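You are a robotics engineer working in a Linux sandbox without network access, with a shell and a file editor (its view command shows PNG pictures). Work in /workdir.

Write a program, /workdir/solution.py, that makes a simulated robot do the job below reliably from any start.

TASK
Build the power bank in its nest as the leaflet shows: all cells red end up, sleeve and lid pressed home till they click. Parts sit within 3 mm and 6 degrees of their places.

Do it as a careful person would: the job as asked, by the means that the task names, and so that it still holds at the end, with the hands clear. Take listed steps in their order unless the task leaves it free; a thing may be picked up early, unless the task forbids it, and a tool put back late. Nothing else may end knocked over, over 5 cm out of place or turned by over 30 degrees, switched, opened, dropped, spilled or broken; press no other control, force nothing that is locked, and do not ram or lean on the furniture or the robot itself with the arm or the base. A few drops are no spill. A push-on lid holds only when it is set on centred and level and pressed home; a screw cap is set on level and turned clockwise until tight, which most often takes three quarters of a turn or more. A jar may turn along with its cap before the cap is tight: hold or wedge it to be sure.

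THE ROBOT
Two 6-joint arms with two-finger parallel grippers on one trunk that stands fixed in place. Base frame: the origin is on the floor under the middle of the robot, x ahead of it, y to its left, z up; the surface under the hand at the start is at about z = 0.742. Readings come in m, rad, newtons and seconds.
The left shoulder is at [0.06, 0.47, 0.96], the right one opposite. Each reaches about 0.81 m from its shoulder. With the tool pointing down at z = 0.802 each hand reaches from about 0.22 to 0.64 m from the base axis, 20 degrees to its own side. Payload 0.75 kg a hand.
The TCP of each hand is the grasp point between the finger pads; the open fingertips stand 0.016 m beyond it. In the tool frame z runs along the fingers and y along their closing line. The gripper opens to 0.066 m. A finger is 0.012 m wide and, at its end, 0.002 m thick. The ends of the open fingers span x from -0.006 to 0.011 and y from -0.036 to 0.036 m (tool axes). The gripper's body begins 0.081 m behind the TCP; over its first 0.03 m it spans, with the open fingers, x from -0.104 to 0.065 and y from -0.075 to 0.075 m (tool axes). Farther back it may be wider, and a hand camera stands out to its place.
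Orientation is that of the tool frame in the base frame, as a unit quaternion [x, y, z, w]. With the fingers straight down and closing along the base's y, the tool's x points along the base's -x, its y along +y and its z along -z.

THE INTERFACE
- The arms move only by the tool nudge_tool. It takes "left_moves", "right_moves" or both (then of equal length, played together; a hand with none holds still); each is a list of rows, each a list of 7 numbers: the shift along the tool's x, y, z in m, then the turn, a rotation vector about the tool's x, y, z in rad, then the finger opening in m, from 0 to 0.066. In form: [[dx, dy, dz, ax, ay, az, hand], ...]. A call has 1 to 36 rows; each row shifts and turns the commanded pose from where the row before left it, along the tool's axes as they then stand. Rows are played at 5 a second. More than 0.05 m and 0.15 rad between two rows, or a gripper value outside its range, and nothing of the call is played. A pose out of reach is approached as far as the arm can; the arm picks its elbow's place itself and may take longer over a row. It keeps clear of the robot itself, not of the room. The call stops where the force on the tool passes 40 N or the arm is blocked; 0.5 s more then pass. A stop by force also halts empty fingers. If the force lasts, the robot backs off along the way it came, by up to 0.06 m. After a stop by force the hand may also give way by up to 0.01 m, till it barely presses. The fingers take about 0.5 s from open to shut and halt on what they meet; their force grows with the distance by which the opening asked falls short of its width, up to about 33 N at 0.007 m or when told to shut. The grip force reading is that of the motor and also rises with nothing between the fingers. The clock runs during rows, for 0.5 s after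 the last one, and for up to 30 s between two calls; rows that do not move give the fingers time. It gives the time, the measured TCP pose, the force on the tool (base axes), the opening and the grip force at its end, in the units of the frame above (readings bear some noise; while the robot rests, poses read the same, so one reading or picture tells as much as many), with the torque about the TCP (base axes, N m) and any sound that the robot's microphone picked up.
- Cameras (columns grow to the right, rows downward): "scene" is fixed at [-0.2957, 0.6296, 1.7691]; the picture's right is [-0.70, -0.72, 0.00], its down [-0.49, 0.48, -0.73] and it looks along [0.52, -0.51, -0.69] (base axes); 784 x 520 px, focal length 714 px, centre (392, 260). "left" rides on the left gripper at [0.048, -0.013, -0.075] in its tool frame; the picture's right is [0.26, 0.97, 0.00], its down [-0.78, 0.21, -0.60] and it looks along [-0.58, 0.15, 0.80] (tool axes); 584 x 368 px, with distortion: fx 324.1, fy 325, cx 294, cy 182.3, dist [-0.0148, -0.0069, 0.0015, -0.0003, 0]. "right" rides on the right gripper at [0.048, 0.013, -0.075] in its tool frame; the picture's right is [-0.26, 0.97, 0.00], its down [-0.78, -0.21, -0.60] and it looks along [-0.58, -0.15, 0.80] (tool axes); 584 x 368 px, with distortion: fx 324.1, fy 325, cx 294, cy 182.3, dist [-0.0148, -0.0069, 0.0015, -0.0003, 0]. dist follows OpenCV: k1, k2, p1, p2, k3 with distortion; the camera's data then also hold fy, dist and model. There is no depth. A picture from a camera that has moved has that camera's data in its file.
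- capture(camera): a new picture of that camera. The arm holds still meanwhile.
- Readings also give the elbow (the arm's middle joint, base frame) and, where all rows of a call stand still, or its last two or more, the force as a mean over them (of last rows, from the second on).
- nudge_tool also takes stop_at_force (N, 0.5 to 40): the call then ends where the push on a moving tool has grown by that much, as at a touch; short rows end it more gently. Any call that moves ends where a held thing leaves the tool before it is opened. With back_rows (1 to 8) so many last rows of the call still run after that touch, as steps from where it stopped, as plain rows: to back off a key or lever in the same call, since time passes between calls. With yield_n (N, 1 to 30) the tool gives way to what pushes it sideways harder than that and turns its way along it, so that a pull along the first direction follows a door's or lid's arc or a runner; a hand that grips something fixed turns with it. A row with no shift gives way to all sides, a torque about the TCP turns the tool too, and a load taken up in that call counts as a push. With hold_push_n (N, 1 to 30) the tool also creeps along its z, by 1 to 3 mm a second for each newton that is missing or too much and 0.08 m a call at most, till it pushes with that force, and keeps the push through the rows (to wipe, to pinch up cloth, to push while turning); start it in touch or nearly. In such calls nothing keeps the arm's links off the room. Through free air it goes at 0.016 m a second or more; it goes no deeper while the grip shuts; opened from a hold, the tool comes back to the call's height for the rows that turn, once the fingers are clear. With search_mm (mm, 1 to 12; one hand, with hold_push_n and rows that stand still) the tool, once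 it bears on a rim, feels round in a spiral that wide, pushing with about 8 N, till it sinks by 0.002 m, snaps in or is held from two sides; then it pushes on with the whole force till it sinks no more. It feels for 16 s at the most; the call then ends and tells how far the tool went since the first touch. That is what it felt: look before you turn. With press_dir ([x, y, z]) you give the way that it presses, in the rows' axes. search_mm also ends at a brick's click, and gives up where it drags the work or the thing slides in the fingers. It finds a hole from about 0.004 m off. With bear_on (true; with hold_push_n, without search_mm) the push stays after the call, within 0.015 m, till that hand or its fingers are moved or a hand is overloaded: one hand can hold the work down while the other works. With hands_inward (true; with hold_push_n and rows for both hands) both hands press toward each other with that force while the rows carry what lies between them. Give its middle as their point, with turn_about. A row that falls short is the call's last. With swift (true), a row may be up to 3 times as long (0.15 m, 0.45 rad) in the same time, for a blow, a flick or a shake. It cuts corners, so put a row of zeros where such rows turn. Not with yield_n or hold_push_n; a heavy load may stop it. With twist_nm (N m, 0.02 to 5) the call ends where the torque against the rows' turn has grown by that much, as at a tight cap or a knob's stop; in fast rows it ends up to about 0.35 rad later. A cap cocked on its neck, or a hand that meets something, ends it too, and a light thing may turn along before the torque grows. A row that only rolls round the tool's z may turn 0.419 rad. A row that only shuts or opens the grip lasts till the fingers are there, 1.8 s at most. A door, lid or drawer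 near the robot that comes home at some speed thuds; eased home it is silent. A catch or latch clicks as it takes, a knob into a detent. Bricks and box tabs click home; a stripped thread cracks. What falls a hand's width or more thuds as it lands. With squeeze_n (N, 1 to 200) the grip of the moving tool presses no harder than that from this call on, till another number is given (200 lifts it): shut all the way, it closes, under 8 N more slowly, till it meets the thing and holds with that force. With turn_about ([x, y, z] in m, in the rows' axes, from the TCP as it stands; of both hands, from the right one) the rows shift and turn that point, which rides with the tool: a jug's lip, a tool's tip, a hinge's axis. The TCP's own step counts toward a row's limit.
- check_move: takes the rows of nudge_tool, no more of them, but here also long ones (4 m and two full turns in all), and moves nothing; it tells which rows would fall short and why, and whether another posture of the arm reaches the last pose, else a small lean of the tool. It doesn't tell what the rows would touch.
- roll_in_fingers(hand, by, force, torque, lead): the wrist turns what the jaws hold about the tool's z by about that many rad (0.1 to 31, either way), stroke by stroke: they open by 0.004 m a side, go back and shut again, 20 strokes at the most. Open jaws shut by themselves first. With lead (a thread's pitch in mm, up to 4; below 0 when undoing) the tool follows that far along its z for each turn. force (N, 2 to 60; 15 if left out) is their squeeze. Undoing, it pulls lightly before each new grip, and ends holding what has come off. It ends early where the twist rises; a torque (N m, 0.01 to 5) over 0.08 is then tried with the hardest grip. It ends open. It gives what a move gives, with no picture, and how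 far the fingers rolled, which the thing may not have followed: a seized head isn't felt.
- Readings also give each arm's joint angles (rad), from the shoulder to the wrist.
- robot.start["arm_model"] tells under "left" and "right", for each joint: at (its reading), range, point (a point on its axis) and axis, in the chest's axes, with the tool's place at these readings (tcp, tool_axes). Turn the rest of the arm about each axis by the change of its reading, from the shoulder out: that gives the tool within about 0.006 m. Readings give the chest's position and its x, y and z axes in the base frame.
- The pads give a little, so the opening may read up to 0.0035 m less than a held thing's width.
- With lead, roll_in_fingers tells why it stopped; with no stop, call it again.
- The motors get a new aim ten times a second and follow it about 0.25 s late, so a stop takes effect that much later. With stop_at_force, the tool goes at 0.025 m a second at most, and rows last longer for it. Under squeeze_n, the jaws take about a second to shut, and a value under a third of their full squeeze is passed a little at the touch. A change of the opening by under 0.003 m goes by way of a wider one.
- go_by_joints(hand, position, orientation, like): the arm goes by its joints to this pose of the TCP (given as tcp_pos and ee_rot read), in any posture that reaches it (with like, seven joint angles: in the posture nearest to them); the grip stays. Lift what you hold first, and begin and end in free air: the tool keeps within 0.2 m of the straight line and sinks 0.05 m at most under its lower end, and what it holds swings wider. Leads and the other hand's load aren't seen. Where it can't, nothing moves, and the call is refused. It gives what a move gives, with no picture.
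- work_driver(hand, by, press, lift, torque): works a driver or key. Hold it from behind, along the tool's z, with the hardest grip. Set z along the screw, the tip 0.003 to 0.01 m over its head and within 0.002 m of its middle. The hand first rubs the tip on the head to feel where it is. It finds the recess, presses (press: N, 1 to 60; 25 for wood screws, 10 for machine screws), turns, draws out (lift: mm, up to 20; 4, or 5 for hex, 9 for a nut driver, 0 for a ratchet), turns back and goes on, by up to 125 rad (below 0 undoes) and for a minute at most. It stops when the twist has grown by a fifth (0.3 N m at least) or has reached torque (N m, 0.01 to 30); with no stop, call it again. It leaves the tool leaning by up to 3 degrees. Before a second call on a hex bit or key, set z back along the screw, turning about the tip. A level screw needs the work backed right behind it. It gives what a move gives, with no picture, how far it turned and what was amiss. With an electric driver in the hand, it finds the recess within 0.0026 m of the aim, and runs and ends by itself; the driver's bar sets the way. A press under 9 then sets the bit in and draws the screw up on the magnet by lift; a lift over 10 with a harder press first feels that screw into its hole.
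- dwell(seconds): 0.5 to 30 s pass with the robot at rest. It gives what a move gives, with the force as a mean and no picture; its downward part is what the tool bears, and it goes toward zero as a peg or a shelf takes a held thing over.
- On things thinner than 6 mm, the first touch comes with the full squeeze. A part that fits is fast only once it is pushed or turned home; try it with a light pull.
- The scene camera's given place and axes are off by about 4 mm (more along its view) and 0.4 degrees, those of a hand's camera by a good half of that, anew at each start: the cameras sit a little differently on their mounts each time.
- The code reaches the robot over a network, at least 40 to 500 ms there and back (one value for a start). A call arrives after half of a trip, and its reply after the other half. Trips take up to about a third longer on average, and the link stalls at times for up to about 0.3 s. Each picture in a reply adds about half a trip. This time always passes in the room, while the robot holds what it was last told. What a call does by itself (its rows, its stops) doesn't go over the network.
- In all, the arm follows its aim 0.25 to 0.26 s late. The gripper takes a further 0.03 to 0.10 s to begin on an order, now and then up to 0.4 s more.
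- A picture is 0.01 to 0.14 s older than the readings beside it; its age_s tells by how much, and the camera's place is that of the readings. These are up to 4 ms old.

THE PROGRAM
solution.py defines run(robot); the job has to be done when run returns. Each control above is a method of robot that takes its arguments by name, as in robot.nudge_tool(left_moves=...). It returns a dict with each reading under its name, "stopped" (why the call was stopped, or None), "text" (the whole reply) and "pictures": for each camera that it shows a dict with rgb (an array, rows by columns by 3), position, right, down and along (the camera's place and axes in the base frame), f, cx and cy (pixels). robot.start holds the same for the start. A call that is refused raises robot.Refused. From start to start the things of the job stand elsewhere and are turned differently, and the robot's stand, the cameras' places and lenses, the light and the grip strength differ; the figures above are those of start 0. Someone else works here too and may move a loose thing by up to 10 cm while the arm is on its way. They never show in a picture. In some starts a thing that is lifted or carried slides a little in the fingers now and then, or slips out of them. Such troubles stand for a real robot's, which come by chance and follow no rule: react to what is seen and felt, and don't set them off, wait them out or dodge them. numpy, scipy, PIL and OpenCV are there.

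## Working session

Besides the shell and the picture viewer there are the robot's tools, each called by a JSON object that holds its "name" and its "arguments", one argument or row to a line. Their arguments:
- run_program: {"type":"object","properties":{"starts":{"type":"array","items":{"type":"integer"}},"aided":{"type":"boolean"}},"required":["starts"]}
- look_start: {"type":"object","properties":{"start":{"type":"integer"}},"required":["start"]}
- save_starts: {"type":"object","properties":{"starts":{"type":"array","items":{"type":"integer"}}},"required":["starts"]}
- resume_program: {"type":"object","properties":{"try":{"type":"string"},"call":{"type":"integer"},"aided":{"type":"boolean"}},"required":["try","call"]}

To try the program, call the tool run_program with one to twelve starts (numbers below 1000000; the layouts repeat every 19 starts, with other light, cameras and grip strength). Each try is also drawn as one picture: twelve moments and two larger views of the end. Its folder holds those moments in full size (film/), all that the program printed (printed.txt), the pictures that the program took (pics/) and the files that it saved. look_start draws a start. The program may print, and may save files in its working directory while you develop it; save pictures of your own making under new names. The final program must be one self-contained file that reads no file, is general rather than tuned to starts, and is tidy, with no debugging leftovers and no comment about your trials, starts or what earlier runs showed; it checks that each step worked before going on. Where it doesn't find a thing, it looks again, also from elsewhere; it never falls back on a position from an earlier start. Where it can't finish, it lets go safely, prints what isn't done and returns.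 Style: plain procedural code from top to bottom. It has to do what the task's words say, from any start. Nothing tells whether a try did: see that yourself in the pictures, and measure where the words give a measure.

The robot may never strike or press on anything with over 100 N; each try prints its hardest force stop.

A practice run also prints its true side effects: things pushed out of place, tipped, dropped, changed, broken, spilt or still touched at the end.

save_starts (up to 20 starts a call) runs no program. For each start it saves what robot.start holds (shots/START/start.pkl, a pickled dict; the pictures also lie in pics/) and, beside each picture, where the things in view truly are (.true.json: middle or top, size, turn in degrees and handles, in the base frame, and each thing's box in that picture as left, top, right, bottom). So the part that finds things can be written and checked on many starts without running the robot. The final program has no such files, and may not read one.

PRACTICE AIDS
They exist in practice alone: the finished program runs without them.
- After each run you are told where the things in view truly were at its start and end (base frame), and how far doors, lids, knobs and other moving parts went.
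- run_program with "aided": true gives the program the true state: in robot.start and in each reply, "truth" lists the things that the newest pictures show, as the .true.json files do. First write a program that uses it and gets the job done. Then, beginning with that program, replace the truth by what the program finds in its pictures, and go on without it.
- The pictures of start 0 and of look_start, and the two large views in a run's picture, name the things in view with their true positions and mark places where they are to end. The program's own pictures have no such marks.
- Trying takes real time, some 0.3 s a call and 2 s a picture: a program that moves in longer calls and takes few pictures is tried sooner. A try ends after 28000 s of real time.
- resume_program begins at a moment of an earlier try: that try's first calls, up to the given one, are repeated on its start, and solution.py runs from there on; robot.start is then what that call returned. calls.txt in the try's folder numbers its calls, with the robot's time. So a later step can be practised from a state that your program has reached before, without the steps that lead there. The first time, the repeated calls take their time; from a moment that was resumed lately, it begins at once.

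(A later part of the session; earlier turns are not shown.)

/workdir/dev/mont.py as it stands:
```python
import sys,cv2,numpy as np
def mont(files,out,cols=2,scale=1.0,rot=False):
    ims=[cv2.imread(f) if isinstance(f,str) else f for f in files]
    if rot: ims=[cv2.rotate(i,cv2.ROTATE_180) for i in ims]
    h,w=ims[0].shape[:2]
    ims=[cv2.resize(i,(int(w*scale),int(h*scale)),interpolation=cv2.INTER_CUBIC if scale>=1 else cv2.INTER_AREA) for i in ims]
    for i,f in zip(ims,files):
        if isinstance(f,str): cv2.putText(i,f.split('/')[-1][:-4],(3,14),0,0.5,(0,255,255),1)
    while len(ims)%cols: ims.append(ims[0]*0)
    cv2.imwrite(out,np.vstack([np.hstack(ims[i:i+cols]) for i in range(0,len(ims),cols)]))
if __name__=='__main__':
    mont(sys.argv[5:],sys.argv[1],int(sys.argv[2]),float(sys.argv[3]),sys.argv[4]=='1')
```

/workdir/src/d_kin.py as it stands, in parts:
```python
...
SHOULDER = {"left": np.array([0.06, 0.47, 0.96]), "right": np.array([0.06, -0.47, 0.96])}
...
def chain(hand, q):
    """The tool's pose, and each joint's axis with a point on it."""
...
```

```bash
cd /workdir; cat dev/lib.py dev/t_ekf.py dev/e5.py dev/e6.py dev/maps.py; ls runs; ls shots/0 shots/0/pics; cat shots/0/pics/000_scene.true.json | head -c 3000
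```

```text
import glob,pickle,json,time,sys,os
for _f in sorted(glob.glob('/workdir/src/*.py')): exec(compile(open(_f).read(),_f,'exec'))
sys.path.insert(0,'/workdir/dev')
from mont import mont
np.set_printoptions(precision=2,suppress=True,linewidth=200)
SC=np.repeat([MM,DEG],3)
def overlay(view,items,blinds=(),S=3,box=None,pad=12,px=520,gamma=0.8):
    im=cv2.resize((255*(view.rgb[:,:,::-1]/255)**gamma).astype('u1'),None,fx=S,fy=S,interpolation=cv2.INTER_CUBIC);U=[]
    for form,T in items:
        rows,_=visible_edges(view,form,T,[(f,t,0) for f,t in items if t is not T]+list(blinds));u=project(view,apply(T,rows[:,:3]))
        for p in u: cv2.circle(im,tuple(np.round(((p+.5)*S-.5)*8).astype(int)),9,(255,0,255),-1,cv2.LINE_AA,3)
        U.append(u)
    if box=='all': return cv2.resize(im,None,fx=px/im.shape[1],fy=px/im.shape[1],interpolation=cv2.INTER_AREA)[::-1,::-1].copy()
    U=np.vstack(U)
    if box is None: c=(U.min(0)+U.max(0))/2;r=np.ptp(U,axis=0).max()/2+pad
    else: c,r=np.array(box[:2]),box[2]
    A=np.array([[-1,0,(c[0]+r)*S],[0,-1,(c[1]+r)*S]])*(px/(2*r*S))
    return cv2.warpAffine(im,A,(px,px),flags=cv2.INTER_AREA)
def bundle(build,par,free,views,Ts,iters=6,R=2.0):
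    par=dict(par)
    for it in range(iters):
        form=build(par);forms=[build({**par,k:par[k]+1e-2}) for k in free]
        N=len(free)+6*len(views);H=np.eye(N)*1e-2;b=np.zeros(N);rs=[]
        for i,(v,T) in enumerate(zip(views,Ts)):
            eye=v.pose[:3,3];E=edges_seen_from(form,apply(inv(T),eye));P=apply(T,E[:,:3])
            ok=~hidden(form,T,eye,P)&unhidden(v,P,getattr(v,'blinds',()))
            u,n,mo=outline(v,E[ok],T)
            off,w=nearest_edges(v,u,n,E[ok,9],R);w=w*E[ok,10]/(1+(off/(R/3))**2)**2
            J=np.zeros((ok.sum(),N))
            for j,f in enumerate(forms):
                E2=edges_seen_from(f,apply(inv(T),eye))
                if len(E2)==len(E): J[:,j]=((project(v,apply(T,E2[ok,:3]))-u)*n).sum(1)/1e-2
            J[:,len(free)+6*i:][:,:6]=np.einsum('ni,nij->nj',n,mo)
            H+=J.T@(J*w[:,None]);b+=J.T@(w*off);rs.append(np.sqrt((w*off**2).sum()/w.sum()))
        x=np.linalg.solve(H,b)
        for j,k in enumerate(free): par[k]+=x[j]
        Ts=[moved(T,x[len(free)+6*i:][:6]) for i,T in enumerate(Ts)]
    sd=np.sqrt(np.diag(np.linalg.inv(H)))*0.3
    print(', '.join(f'{k}={par[k]:.2f}'+(f'({sd[j]:.2f})' if sd[j]>.08 else '') for j,k in enumerate(free)),'rms',np.round(np.mean(rs),2))
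    return par,Ts
import sys
sys.path.insert(0,'/workdir/dev')
from lib import *
L=pickle.load(open('/workdir/dev/log4.pkl','rb'));st=pickle.load(open('/workdir/shots/0/start.pkl','rb'))
from spec import SPEC
job=Record(arms={},things=[])
for i,h in enumerate(HANDS):
    q=joints_read(st,h);M=inv(tool_at(h,q))@view_of(st['pictures'][h]).stated
    job.arms[h]=Record(hand=h,slot=24*i,joints=q,zeros=np.zeros(6),mount=M,stated_mount=M,base=np.eye(4),wobble=np.zeros(6))
TH={}
for n in SPEC:
    TH[n]=Record(name=n,form=globals()[n+'_shape'](),pose=None,holder=None,slot=48+6*len(TH));job.things.append(TH[n])
job.spread=block_diag(ARM_SPREAD,ARM_SPREAD,np.zeros((6*len(TH),)*2))
def mk(p,h,r):
    arm=job.arms[h];v=view_of(p);v.arm=arm
    set_joints(job,arm,joints_near(h,joints_read(r,h),v.stated@inv(arm.stated_mount),1e-4));v.pose=tool_pose(arm)@arm.mount;return v
def trk(v,th,blinds,show=True):
    A=errors_in_view(job,v.arm,th);S=A@job.spread@A.T;T=pose_of(th)
    f=locate(v,th.form,T,S*2+spread_of(.2,.2),blinds)
    if f is None: return
    e=step_between(T,f.pose);z=f.knowledge@e+f.gradient
    chi=z@np.linalg.pinv(f.knowledge+f.knowledge@S@f.knowledge)@z
    if show: print(f'{th.name:7s}',v.arm.hand[0],'sup %.2f shown %.2f chi2 %5.1f'%(f.support,f.shown,chi),'e',e/SC,'sd',np.sqrt(np.diag(S))/SC)
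    if f.support>.55: absorb(job,v,th,f)
for h in HANDS:
    v=mk(st['pictures'][h],h,st);trk(v,Record(name='jaws',form=jaws_shape(66),pose=np.eye(4),holder=v.arm,slot=None),[])
for i,l in enumerate(L):
    if l[0] not in TH: continue
    th=TH[l[0]];v=mk(l[2],l[1],l[3])
    if th.pose is None:
        par,idx,Ts=pickle.load(open(f'/workdir/dev/fit2_{l[0]}.pkl','rb'));T=v.pose@inv(v.stated)@Ts[idx.index(i)]
        z=SPEC[l[0]][3][2] if l[0]!='nest' else .748
        p=v.pose[:3,3]+(T[:3,3]-v.pose[:3,3])*(z-v.pose[2,3])/(T[2,3]-v.pose[2,3])
        believe(job,th,level(p,yaw_of(T)),spread_of((20,20,1),(.3,.3,5)))
    trk(v,th,[(jaws_shape(66),tool_pose(v.arm),MM)])
for h,a in job.arms.items(): print(h,a.zeros/DEG,step_between(a.stated_mount,a.mount)/SC,step_between(pose(SHOULDER[h]),a.base@pose(SHOULDER[h]))/SC)
for n,t in TH.items(): print(n,(t.pose[:3,3]-SPEC[n][3])*1000,round(tilt_of(t.pose)/DEG,2))
pickle.dump(job,open('/workdir/dev/job0.pkl','wb'))
import pickle
from types import SimpleNamespace
np.set_printoptions(precision=2,suppress=True,linewidth=200)
def read_joints(r,hand):
    q=np.array(r[hand+'_joint angles'])[[0,1,3,4,5,6]]*((-1,1,1,-1,1,-1) if hand=='left' else 1)
    T,axes,points=chain(hand,q)
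    seen=pose(r[hand+'_tcp_pos'],Rotation.from_quat(r[hand+'_ee_rot']).as_matrix())
    J=np.c_[np.cross(axes,T[:3,3]-points),axes].T
    w=np.repeat([1/0.05e-3,1/0.6e-3],3)
    return q+np.linalg.lstsq(np.r_[J*w[:,None],np.eye(6)/0.55e-3],np.r_[step_between(T,seen)*w,np.zeros(6)],rcond=None)[0]
def tool_pose(p,az,tilt,roll=0):
    return pose(p,about_z(az*DEG)@about_y((180-tilt)*DEG)@about_z(roll*DEG))
def run(robot):
    log=[]
    for hand,sg in (('right',1),('left',-1)):
        T0=tool_pose([0.34,-0.08*sg,0.93],45*sg,10)
        r=robot.go_by_joints(hand=hand,position=list(T0[:3,3]),orientation=list(Rotation.from_matrix(T0[:3,:3]).as_quat()))
        A=SimpleNamespace(aim=joints_for(hand,T0),q=read_joints(r,hand),sag=np.zeros(6),b=np.array([4,13,8,3,4,3])*1e-3,P=np.tile(np.diag([8e-3,3e-3])**2,(6,1,1)))
        print(r['text'][:700])
        def play(aims,still=1):
            rows=[];T=tool_at(hand,A.aim)
            for a in aims:
                n=int(np.abs(a-A.aim).max()/0.04)+1
                for k in range(1,n+1):
                    U=tool_at(hand,A.aim+(a-A.aim)*k/n);D=inv(T)@U;T=U
                    rows.append([*D[:3,3],*rotvec_of(D[:3,:3]),0.066])
                A.aim=a
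            rows+=[[0]*6+[0.066]]*still
            for i in range(0,len(rows),36): r=robot.nudge_tool(**{hand+'_moves':[[float(x) for x in w] for w in rows[i:i+36]]})
            if r['stopped']: print(r['stopped'])
            A.q=read_joints(r,hand);return r
        def follow(path,tag,still=1):
            q=A.q.copy();q0=q.copy();aims=[];way=np.zeros(6);run=np.zeros(6)
            for p in path:
                d=p-q;go=np.abs(d)>2e-4
                run=np.where(go&(np.sign(d)!=way),0,run)+np.where(go,np.abs(d),0)
                way=np.where(go,np.sign(d),way);q=np.where(go,p,q)
                aims.append(q+A.sag+way*A.b)
            r=play(aims,still)
            A.P[:,0,0]+=(0.015*size(A.q-q0))**2+1e-4**2
            for j in range(6):
                if way[j] and (run[j]>0.02 or (A.q[j]-q0[j])*way[j]>3e-4 or run[j]>1e-3):
                    H=np.array([1,way[j]]);K=A.P[j]@H/(H@A.P[j]@H+(4e-4)**2+(0.02*min(run[j],0.04))**2)
                    e=A.aim[j]-A.q[j]-A.sag[j]-way[j]*A.b[j]
                    A.sag[j]+=K[0]*e;A.b[j]+=K[1]*e;A.P[j]-=np.outer(K,H@A.P[j])
            e=step_between(tool_at(hand,path[-1]),tool_at(hand,A.q))
            log.append((hand,tag,q0,path[-1],A.aim.copy(),A.q.copy(),way,A.sag.copy(),A.b.copy(),e,r[hand+'_wrist_force'],r[hand+'_moment']))
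        rng=np.random.default_rng(1)
        for P in (tool_pose([0.40,-0.02*sg,0.92],90*sg,25),tool_pose([0.3,-0.3*sg,0.90],20*sg,0),tool_pose([0.42,-0.02*sg,0.90],90*sg,20,180)):
            q=joints_for(hand,P)
            follow([q],'far')
            for i in range(3): follow([q],'fix%d'%i)
            for i in range(3):
                U=moved(P,rng.normal(size=6)*np.repeat([1.5*MM,0.5*DEG],3))
                for k in range(2): follow([joints_for(hand,U)],'small%d'%k)
            for i in range(1,7): follow([joints_for(hand,moved(U,[0,0,-(i*3-k)*MM])) for k in (2,1,0)],'down')
            follow([joints_for(hand,moved(U,[0,0,-(18+k*3)*MM])) for k in range(1,9)],'longdown')
            follow([joints_for(hand,moved(U,[0,0,-(42-k*3)*MM])) for k in range(1,9)],'longup')
        follow([joints_for(hand,tool_pose([0.25,-0.35*sg,1.0],20*sg,0))],'far')
    pickle.dump(log,open('log.pkl','wb'))
def run(robot):
    log=[];hand='right'
    T0=tool_pose([0.39,-0.08,0.92],90,25)
    def joints(q):
        T=tool_at(hand,q)
        return robot.go_by_joints(hand=hand,position=[float(x) for x in T[:3,3]],orientation=[float(x) for x in Rotation.from_matrix(T[:3,:3]).as_quat()])
    U=tool_pose([0.30,0.25,1.0],0,0)
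    robot.go_by_joints(hand='left',position=list(U[:3,3]),orientation=list(Rotation.from_matrix(U[:3,:3]).as_quat()))
    q0=joints_for(hand,T0);joints(q0);q=q0.copy()
    def rows(path,still=1,**kw):
        nonlocal q
        R=[]
        for p in path:
            D=inv(tool_at(hand,q))@tool_at(hand,p);q=p;R.append([float(x) for x in (*D[:3,3],*rotvec_of(D[:3,:3]),0.066)])
        r=robot.nudge_tool(right_moves=R+[[0]*6+[0.066]]*still,**kw);return r
    back=np.array([.02,.04,.03,.03,.03,.03])
    for tag,ks in (('same',[0]*8),('bend',range(16)),('bend again',range(8))):
        for k in ks:
            p=q0.copy();p[4]+=0.001*k
            r=rows([p-back,p-back,p-back*.6,p-back*.3,p-back*.1,p]);log.append((tag,p,read_joints(r,hand)))
    for tag,kw in (('swift',dict(swift=True)),('stopF',dict(stop_at_force=30)),('still5',dict(still=5))):
        for k in range(12):
            p=q.copy();p[4]+=0.002
            r=rows([p],**kw);log.append((tag,p,read_joints(r,hand)))
    for k in range(30):
        p=joints_for(hand,moved(tool_at(hand,q),[0.0003,0,0]))
        r=rows([p]);log.append(('x0.3',p,read_joints(r,hand)))
    for k in range(20):
        p=joints_for(hand,moved(tool_at(hand,q),[0,0,-0.0005]))
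        r=rows([p]);log.append(('z0.5',p,read_joints(r,hand)))
    pickle.dump(log,open('log.pkl','wb'))
import json,pickle,cv2,numpy as np,sys
sys.path.insert(0,'dev')
from mont import mont
N=pickle.load(open('dev/nests.pkl','rb'))
COL={'bottom cap':(60,60,60),'green contact board':(0,160,0),'cell cage':(200,0,200),'cell':(0,0,255),'blue contact board':(255,0,0),'power button':(0,140,255),'sleeve':(128,128,0),'port lid':(0,0,0),'cell stand':(150,150,150),'board rest':(150,200,200),'leaflet':(180,180,180),'red control board':(0,0,160)}
def things(s):
    out=[]
    for c in ('scene','left','right'):
        for t in json.load(open(f'shots/{s}/pics/000_{c}.true.json'))['things']:
            if not any(o['name']==t['name'] and o['centre']==t['centre'] for o in out): out.append(t)
    return out
if __name__=='__main__':
  ims=[]
  S=420
  for s in range(19):
    im=np.full((250,490,3),255,'u1')
    def px(p): return (int((0.52-p[1])*S),int((0.76-p[0])*S))
    def rect(c,l,w,yaw,col,th=1):
        a=np.radians(yaw);R=np.array([[np.cos(a),-np.sin(a)],[np.sin(a),np.cos(a)]])
        P=[px(np.array(c[:2])+R@(np.array(k)*(l/2,w/2))) for k in ((1,1),(-1,1),(-1,-1),(1,-1))]
        cv2.polylines(im,[np.array(P)],True,col,th,cv2.LINE_AA)
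    for y in (.47,-.47): cv2.circle(im,px((0.06,y)),int(0.6*S),(220,220,255),1)
    rect(N[s][:3,3],.11,.092,-90,(0,200,200),2)
    th=things(s)
    for t in th:
        if t['name'] not in COL: continue
        if t['name']=='cell' and t['tilt']>30: rect(t['centre'],.065,.018,t['yaw'],(255,100,0),2)
        elif t['name'] in('cell','power button'): cv2.circle(im,px(t['centre']),4,COL[t['name']],-1)
        else:
            rect(t['centre'],t['size'][0],t['size'][1],t['yaw'],COL[t['name']],1 if t['size'][0]>.1 else 2)
            if t['name'] in('bottom cap','port lid'): cv2.putText(im,t['name'].split()[1][0],np.array(px(t['centre']))+(-4,4),0,.4,(0,0,0))
    cv2.putText(im,f"{s} n={len([t for t in th if t['name'] in COL])}",(3,14),0,.5,(0,0,0));cv2.rectangle(im,(0,0),(489,249),(0,0,0))
    ims.append(im)
  mont(ims,'v/maps.png',4)
002_start6
003_start0
004_start0
005_start0
006_start0
006_start19
006_start38
007_start2
007_start9
008_start2
009_start2
shots/0:
pics
start.pkl

shots/0/pics:
000_left.json
000_left.png
000_left.true.json
000_right.json
000_right.png
000_right.true.json
000_scene.json
000_scene.png
000_scene.true.json
{"time_s": 0.0, "things": [{"name": "bottom cap", "centre": [0.288, -0.068, 0.749], "size": [0.076, 0.054, 0.013], "yaw": 90.0, "tilt": 0, "foot_top_z": [0.742, 0.755], "box": [423, 302, 470, 340]}, {"name": "green contact board", "centre": [0.411, -0.188, 0.756], "size": [0.068, 0.046, 0.003], "yaw": -93.0, "tilt": 0, "foot_top_z": [0.755, 0.758], "box": [423, 243, 461, 269]}, {"name": "cell cage", "centre": [0.322, 0.296, 0.782], "size": [0.068, 0.046, 0.08], "yaw": 54.0, "tilt": 0, "foot_top_z": [0.742, 0.822], "box": [260, 398, 270, 440]}, {"name": "cell", "centre": [0.483, 0.282, 0.772], "size": [0.018, 0.018, 0.065], "yaw": -49.0, "tilt":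 0, "foot_top_z": [0.74, 0.805], "box": [223, 340, 240, 371]}, {"name": "cell", "centre": [0.415, 0.305, 0.779], "size": [0.018, 0.018, 0.065], "yaw": -50.0, "tilt": 0, "foot_top_z": [0.747, 0.812], "box": [235, 368, 250, 393]}, {"name": "cell", "centre": [0.415, 0.265, 0.779], "size": [0.018, 0.018, 0.065], "yaw": -10.0, "tilt": 0, "foot_top_z": [0.747, 0.812], "box": [254, 355, 269, 380]}, {"name": "cell", "centre": [0.415, 0.225, 0.779], "size": [0.018, 0.018, 0.065], "yaw": 30.0, "tilt": 0, "foot_top_z": [0.747, 0.812]}, {"name": "cell", "centre": [0.299, 0.186, 0.774], "size": [0.018, 0.018, 0.065], "yaw": -163.0, "tilt": 0, "foot_top_z": [0.742, 0.807], "box": [334, 369, 347, 400]}, {"name": "cell", "centre": [0.315, 0.067, 0.774], "size": [0.018, 0.018, 0.065], "yaw": 27.0, "tilt": 0, "foot_top_z": [0.742, 0.807], "box": [380, 326, 390, 357]}, {"name": "blue contact board", "centre": [0.405, -0.287, 0.759], "size": [0.066, 0.044, 0.008], "yaw": -93.0, "tilt": 0, "foot_top_z": [0.755, 0.763], "box": [458, 222, 494, 246]}, {"name": "red control board", "centre": [0.4, -0.387, 0.76], "size": [0.066, 0.044, 0.01], "yaw": -93.0, "tilt": 0, "foot_top_z": [0.755, 0.765], "box": [491, 203, 525, 225]}, {"name": "power button", "centre": [0.339, 0.019, 0.748], "size": [0.012, 0.012, 0.012], "yaw": 69.0, "tilt": 0, "foot_top_z": [0.742, 0.753], "box": [392, 326, 398, 334]}, {"name": "sleeve", "centre": [0.298, -0.441, 0.781], "size": [0.076, 0.054, 0.079], "yaw": -167.0, "tilt": 0, "foot_top_z": [0.742, 0.821], "box": [539, 189, 587, 242]}, {"name": "port lid", "centre": [0.239, 0.064, 0.749], "size": [0.076, 0.054, 0.013], "yaw": -74.0, "tilt": 0, "foot_top_z": [0.742, 0.755], "box": [393, 352, 439, 392]}, {"name": "leaflet", "centre": [0.57, -0.005, 0.873], "size": [0.42,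 0.193, 0.265], "yaw": -91.0, "tilt": 0, "foot_top_z": [0.74, 1.005], "box": [198, 122, 430, 345]}, {"name": "cell stand", "centre": [0.415, 0.245, 0.753], "size": [0.25, 0.044, 0.023], "yaw": -90.0, "tilt": 0, "foot_top_z": [0.742, 0.765], "box": [206, 332, 334, 425]}]}
```

View /workdir/start0/pics/000_scene.png

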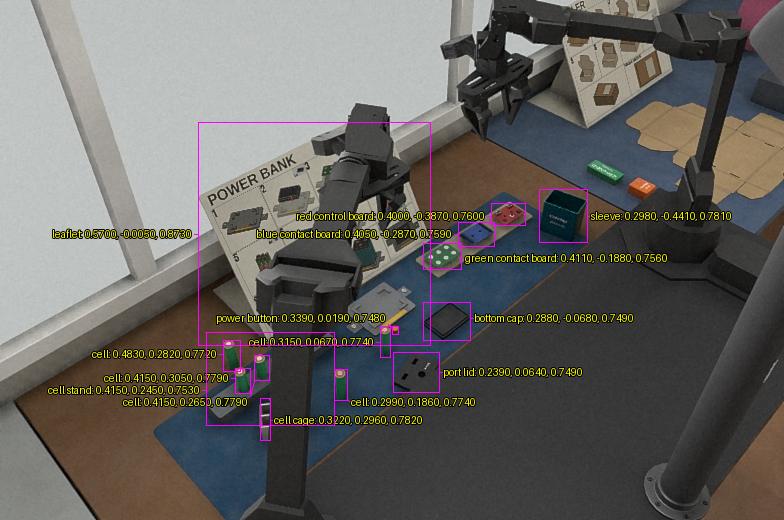

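View /workdir/v/maps.png

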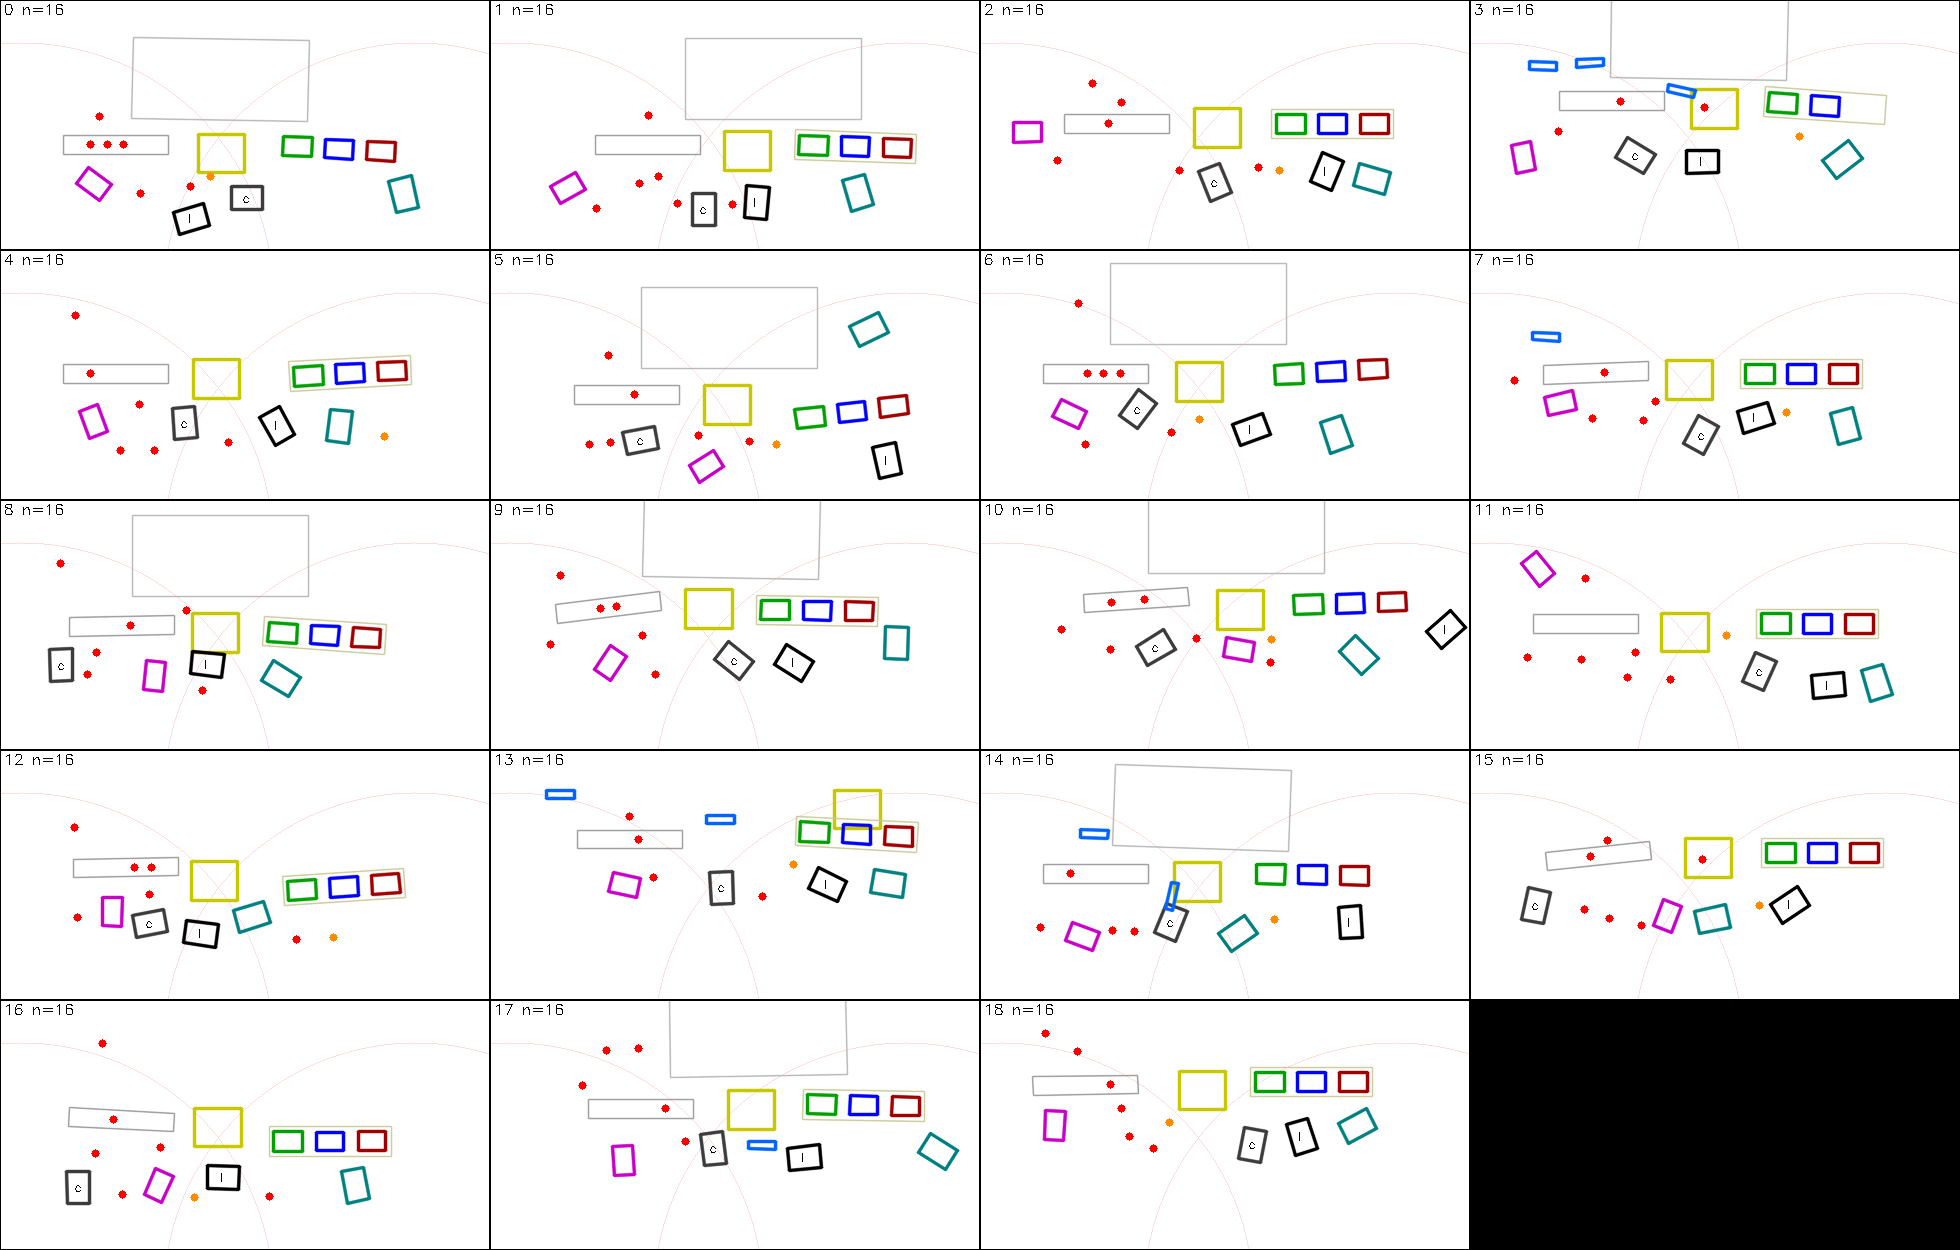

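```bash
cd /workdir; cat dev/mont.py; cat > /tmp/a.py <<'E'
import sys
sys.path.insert(0,'/workdir/dev')
from lib import *
L=pickle.load(open('/workdir/dev/log4.pkl','rb'))
print([(i,l[0],l[1][0]) for i,l in enumerate(L)])
ims=[]
for n in ('green','blue','red','button'):
    idx=[i for i,l in enumerate(L) if l[0]==n][:6]
    for i in idx[1::2][:3] if n!='button' else idx[:3]: ims.append(L[i][2]['rgb'][::-1,::-1,::-1].copy())
mont(ims,'v/a.png',3)
E
python /tmp/a.py
```

```text
import sys,cv2,numpy as np
def mont(files,out,cols=2,scale=1.0,rot=False):
    ims=[cv2.imread(f) if isinstance(f,str) else f for f in files]
    if rot: ims=[cv2.rotate(i,cv2.ROTATE_180) for i in ims]
    h,w=ims[0].shape[:2]
    ims=[cv2.resize(i,(int(w*scale),int(h*scale)),interpolation=cv2.INTER_CUBIC if scale>=1 else cv2.INTER_AREA) for i in ims]
    for i,f in zip(ims,files):
        if isinstance(f,str): cv2.putText(i,f.split('/')[-1][:-4],(3,14),0,0.5,(0,255,255),1)
    while len(ims)%cols: ims.append(ims[0]*0)
    cv2.imwrite(out,np.vstack([np.hstack(ims[i:i+cols]) for i in range(0,len(ims),cols)]))
if __name__=='__main__':
    mont(sys.argv[5:],sys.argv[1],int(sys.argv[2]),float(sys.argv[3]),sys.argv[4]=='1')
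[(0, 'cage', 'l'), (1, 'cage', 'l'), (2, 'cage', 'l'), (3, 'cage', 'l'), (4, 'cage', 'l'), (5, 'cage', 'l'), (6, 'cell', 'l'), (7, 'cell', 'l'), (8, 'cell', 'l'), (9, 'lid', 'l'), (10, 'lid', 'l'), (11, 'lid', 'l'), (12, 'lid', 'l'), (13, 'lid', 'l'), (14, 'nest', 'l'), (15, 'nest', 'l'), (16, 'nest', 'l'), (17, 'nest', 'l'), (18, 'nest', 'l'), (19, 'nest', 'r'), (20, 'nest', 'r'), (21, 'nest', 'r'), (22, 'nest', 'r'), (23, 'nest', 'r'), (24, 'button', 'r'), (25, 'button', 'r'), (26, 'cap', 'r'), (27, 'cap', 'r'), (28, 'cap', 'r'), (29, 'cap', 'r'), (30, 'cap', 'r'), (31, 'cap', 'r'), (32, 'green', 'r'), (33, 'green', 'r'), (34, 'green', 'r'), (35, 'green', 'r'), (36, 'green', 'r'), (37, 'green', 'r'), (38, 'blue', 'r'), (39, 'blue', 'r'), (40, 'blue', 'r'), (41, 'blue', 'r'), (42, 'blue', 'r'), (43, 'blue', 'r'), (44, 'red', 'r'), (45, 'red', 'r'), (46, 'red', 'r'), (47, 'red', 'r'), (48, 'red', 'r'), (49, 'red', 'r'), (50, 'sleeve', 'r'), (51, 'sleeve', 'r'), (52, 'sleeve', 'r'), (53, 'sleeve', 'r'), (54, 'sleeve', 'r'), (55, 'sleeve', 'r')]
```

View /workdir/v/a.png

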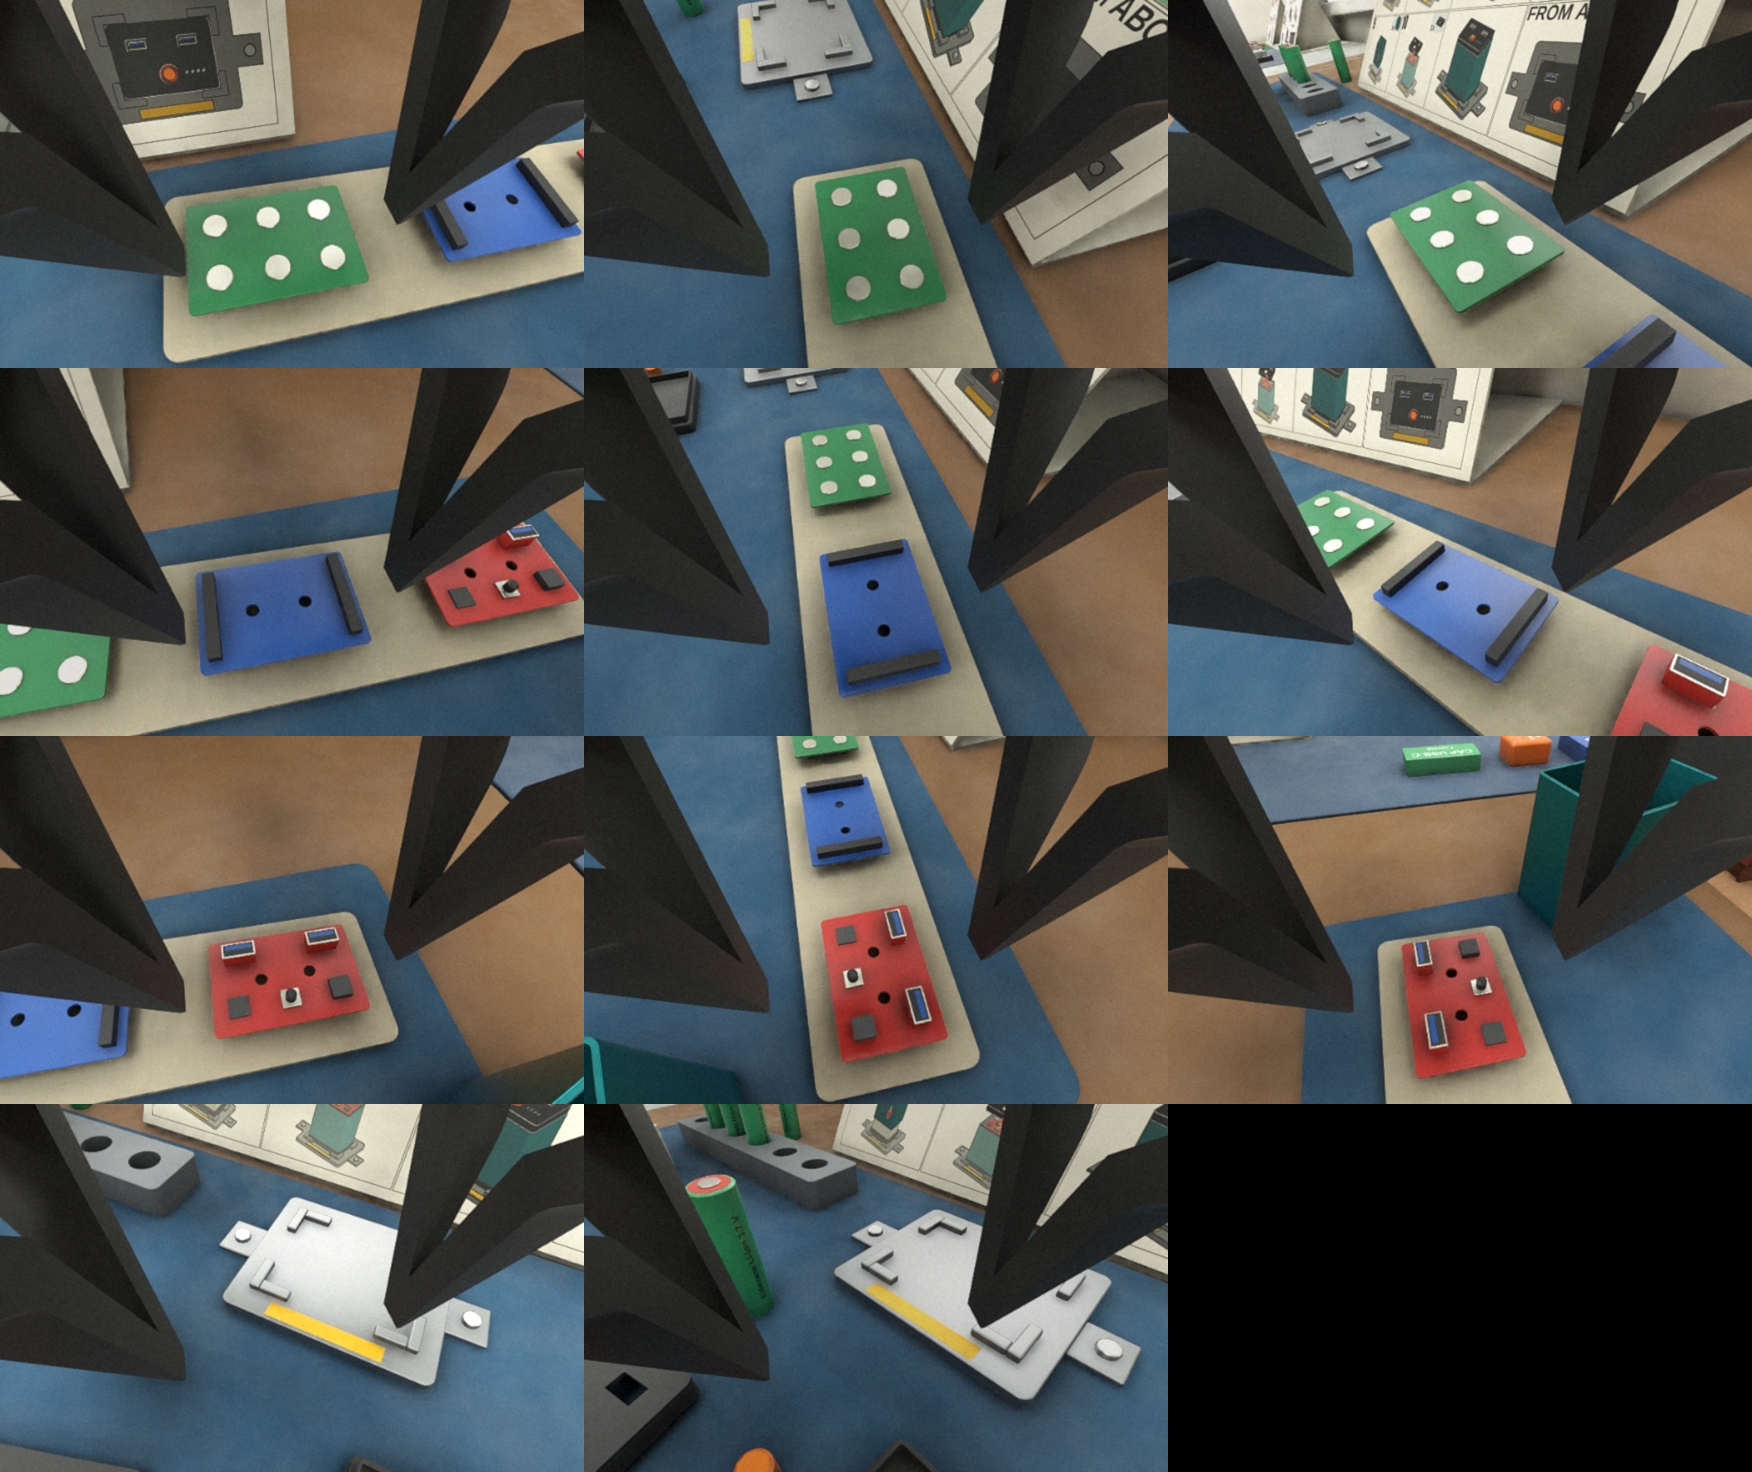

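```bash
cd /workdir; cat > /tmp/a.py <<'E'
import sys
sys.path.insert(0,'/workdir/dev')
from lib import *
log=pickle.load(open('/workdir/dev/log5.pkl','rb'))
for l in log:
    hand,tag,q0,goal,aim,q,way,sag,b,e,F,M=l
    if tag in('far','longdown','longup'):
        T,ax,pts=chain(hand,q)
        print(hand[0],tag[:6].ljust(6),'r_el %.2f r_wr %.2f r_tcp %.2f'%tuple(np.hypot(*(p-SHOULDER[hand])[:2]) for p in (pts[2],pts[3],T[:3,3])),'way',way.astype(int),'lag',np.round((aim-q)*1e3,1))
E
python /tmp/a.py; grep -n "" runs/009_start2/calls.txt | head -5; cat runs/008_start2/printed.txt | head -20
```

```text
1:1 1.4 s go_by_joints
2:2 3.5 s go_by_joints
3:3 5.5 s nudge_tool
4:4 7.5 s nudge_tool
5:5 9.6 s nudge_toolTraceback (most recent call last):
  File "/tmp/a.py", line 6, in <module>
    hand,tag,q0,goal,aim,q,way,sag,b,e,F,M=l
    ^^^^^^^^^^^^^^^^^^^^^^^^^^^^^^^^^^^^^^
ValueError: too many values to unpack (expected 12)
```

```bash
cd /workdir; cat dev/an5.py; sed -i 's/hand,tag,q0,goal,aim,q,way,sag,b,e,F,M=l/print(len(l),[np.shape(x) for x in l]);break/' /tmp/a.py; python /tmp/a.py; ls runs/00[6-8]*
```

```text
import sys
sys.path.insert(0,'/workdir/dev')
from trk import *
exec(open('/workdir/src/d_kin.py').read())
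from base import pose_of
from mont import mont
log,ctl=pickle.load(open('/workdir/dev/log5.pkl','rb'))
np.set_printoptions(precision=1,suppress=True,linewidth=200)
pq=None
for qc,r in ctl:
    q=np.delete(r['right_joint angles'],2);q2=joints_for('right',pose_of(r,'right'))
    print(r['t'],'dcmd',(qc-(pq if pq is not None else qc))*1000,'lag',(qc-q)*1000,'tcp',(np.array(r['right_tcp_pos'])-tool_at('right',qc)[:3,3])*1000,np.array(r['right_wrist_force']));pq=qc
mont([l[2]['rgb'][:,:,::-1] for l in log[:10] if l[1]!=0.02][:6],'/workdir/v/a.png',2,1.2,True)
15 [(5,), (5,), (5,), (5,), (5,), (5,), (5,), (5,), (5,), (5,), (5,), (5,), (5,), (5,), (5,)]
runs/006_start0:
calls.txt
film
film.png
log.pkl
pics
printed.txt
solution.py

runs/006_start19:
calls.txt
film
film.png
log.pkl
pics
printed.txt
solution.py

runs/006_start38:
calls.txt
film
film.png
log.pkl
pics
printed.txt
solution.py

runs/007_start2:
calls.txt
film
film.png
log.pkl
pics
printed.txt
solution.py

runs/007_start9:
calls.txt
film
film.png
log.pkl
pics
printed.txt
solution.py

runs/008_start2:
calls.txt
film
film.png
log.pkl
pics
printed.txt
solution.py
```

```bash
cd /workdir; cat > /tmp/a.py <<'E'
import sys
sys.path.insert(0,'/workdir/dev')
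from lib import *
for f in ('007_start2','007_start9'):
  log=pickle.load(open(f'/workdir/runs/{f}/log.pkl','rb'))
  for l in log:
    hand,tag,q0,goal,aim,q,way,sag,b,e,F,M=l
    if tag in('longdown','longup') or (tag=='far' and f[-1]=='2'):
        T,ax,pts=chain(hand,q)
        print(hand[0],tag[:6].ljust(6),'r %.2f %.2f %.2f'%tuple(np.hypot(*(p-SHOULDER[hand])[:2]) for p in (pts[2],pts[3],T[:3,3])),''.join('-0+'[int(w)+1] for w in way),np.round((aim-q)*1e3).astype(int))
E
python /tmp/a.py
```

```text
r far    r 0.22 0.50 0.56 -+-+-- [ -1  -8 -14   2  -6   0]
r longdo r 0.22 0.50 0.56 0+++-- [-1 -6  2  8 -7 -5]
r longup r 0.21 0.50 0.56 0---++ [  0 -40 -11  -2   2  -3]
r far    r 0.04 0.29 0.30 --+-++ [ -1 -20   2  -3   0   2]
r longdo r 0.07 0.29 0.30 -+++-- [-2 -3  1  2 -3  3]
r longup r 0.05 0.29 0.30 +---++ [ -1 -25 -10   0   2  -1]
r far    r 0.23 0.52 0.57 ++-+++ [  3  -6 -16  -2   1   4]
r longdo r 0.24 0.53 0.58 -+++-- [-2 -4 -5  2  1 -3]
r longup r 0.24 0.53 0.58 0---++ [  0 -40 -11   2  -3   0]
r far    r 0.08 0.22 0.22 --+-+- [ -3 -15  -4  -2   7  -5]
l far    r 0.21 0.50 0.56 ++---+ [  2  -7 -12  -7  -6   6]
l longdo r 0.22 0.50 0.56 0++--+ [ 1 -4 -6 -7  2  4]
l longup r 0.22 0.50 0.56 0--++- [  1 -39 -13   2   3  -5]
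l far    r 0.04 0.29 0.30 +-+++- [ -3 -21   2   8   3 -14]
l longdo r 0.08 0.30 0.30 -+++-- [ -2  -7   8   3 -14  -7]
l longup r 0.06 0.30 0.30 ----++ [ -2 -26  -9  -4   1   2]
l far    r 0.23 0.53 0.58 -+--+- [ -5  -9 -10   0   0  -4]
l longdo r 0.24 0.52 0.58 -++--+ [ -3  -1 -10  -1  -1   0]
l longup r 0.24 0.53 0.58 ---++- [ -4 -38 -17   4   4 -12]
l far    r 0.08 0.22 0.23 +-++++ [ -6 -15  -2   2   7   0]
r longdo r 0.22 0.50 0.56 -+++-- [-2 -8  1  7 -9 -8]
r longup r 0.21 0.50 0.56 +---++ [  1 -39  -7   6  -5  -5]
r longdo r 0.07 0.30 0.30 -+++-- [-2 -5  5  1 -8 -1]
r longup r 0.05 0.29 0.29 +---++ [  1 -21 -13  -2   1   2]
r longdo r 0.24 0.53 0.58 0+++-- [-1 -5 -2  6 -3 -4]
r longup r 0.24 0.53 0.58 0---++ [ -1 -39  -9  -4  -4   6]
l longdo r 0.22 0.50 0.56 +++--+ [ 2 -7  1 -3 -7  2]
l longup r 0.22 0.50 0.56 ---++- [ -2 -38 -15  -1   1  -5]
l longdo r 0.08 0.30 0.30 0+++-- [-1 -3  3  6 -3 -6]
l longup r 0.06 0.30 0.30 ----++ [ -1 -24 -10   0  -3   0]
l longdo r 0.24 0.52 0.58 0++--+ [ 0 -4 -4 -4  2  1]
l longup r 0.24 0.53 0.57 +--++- [  2 -37 -15  -5   1  -1]
```

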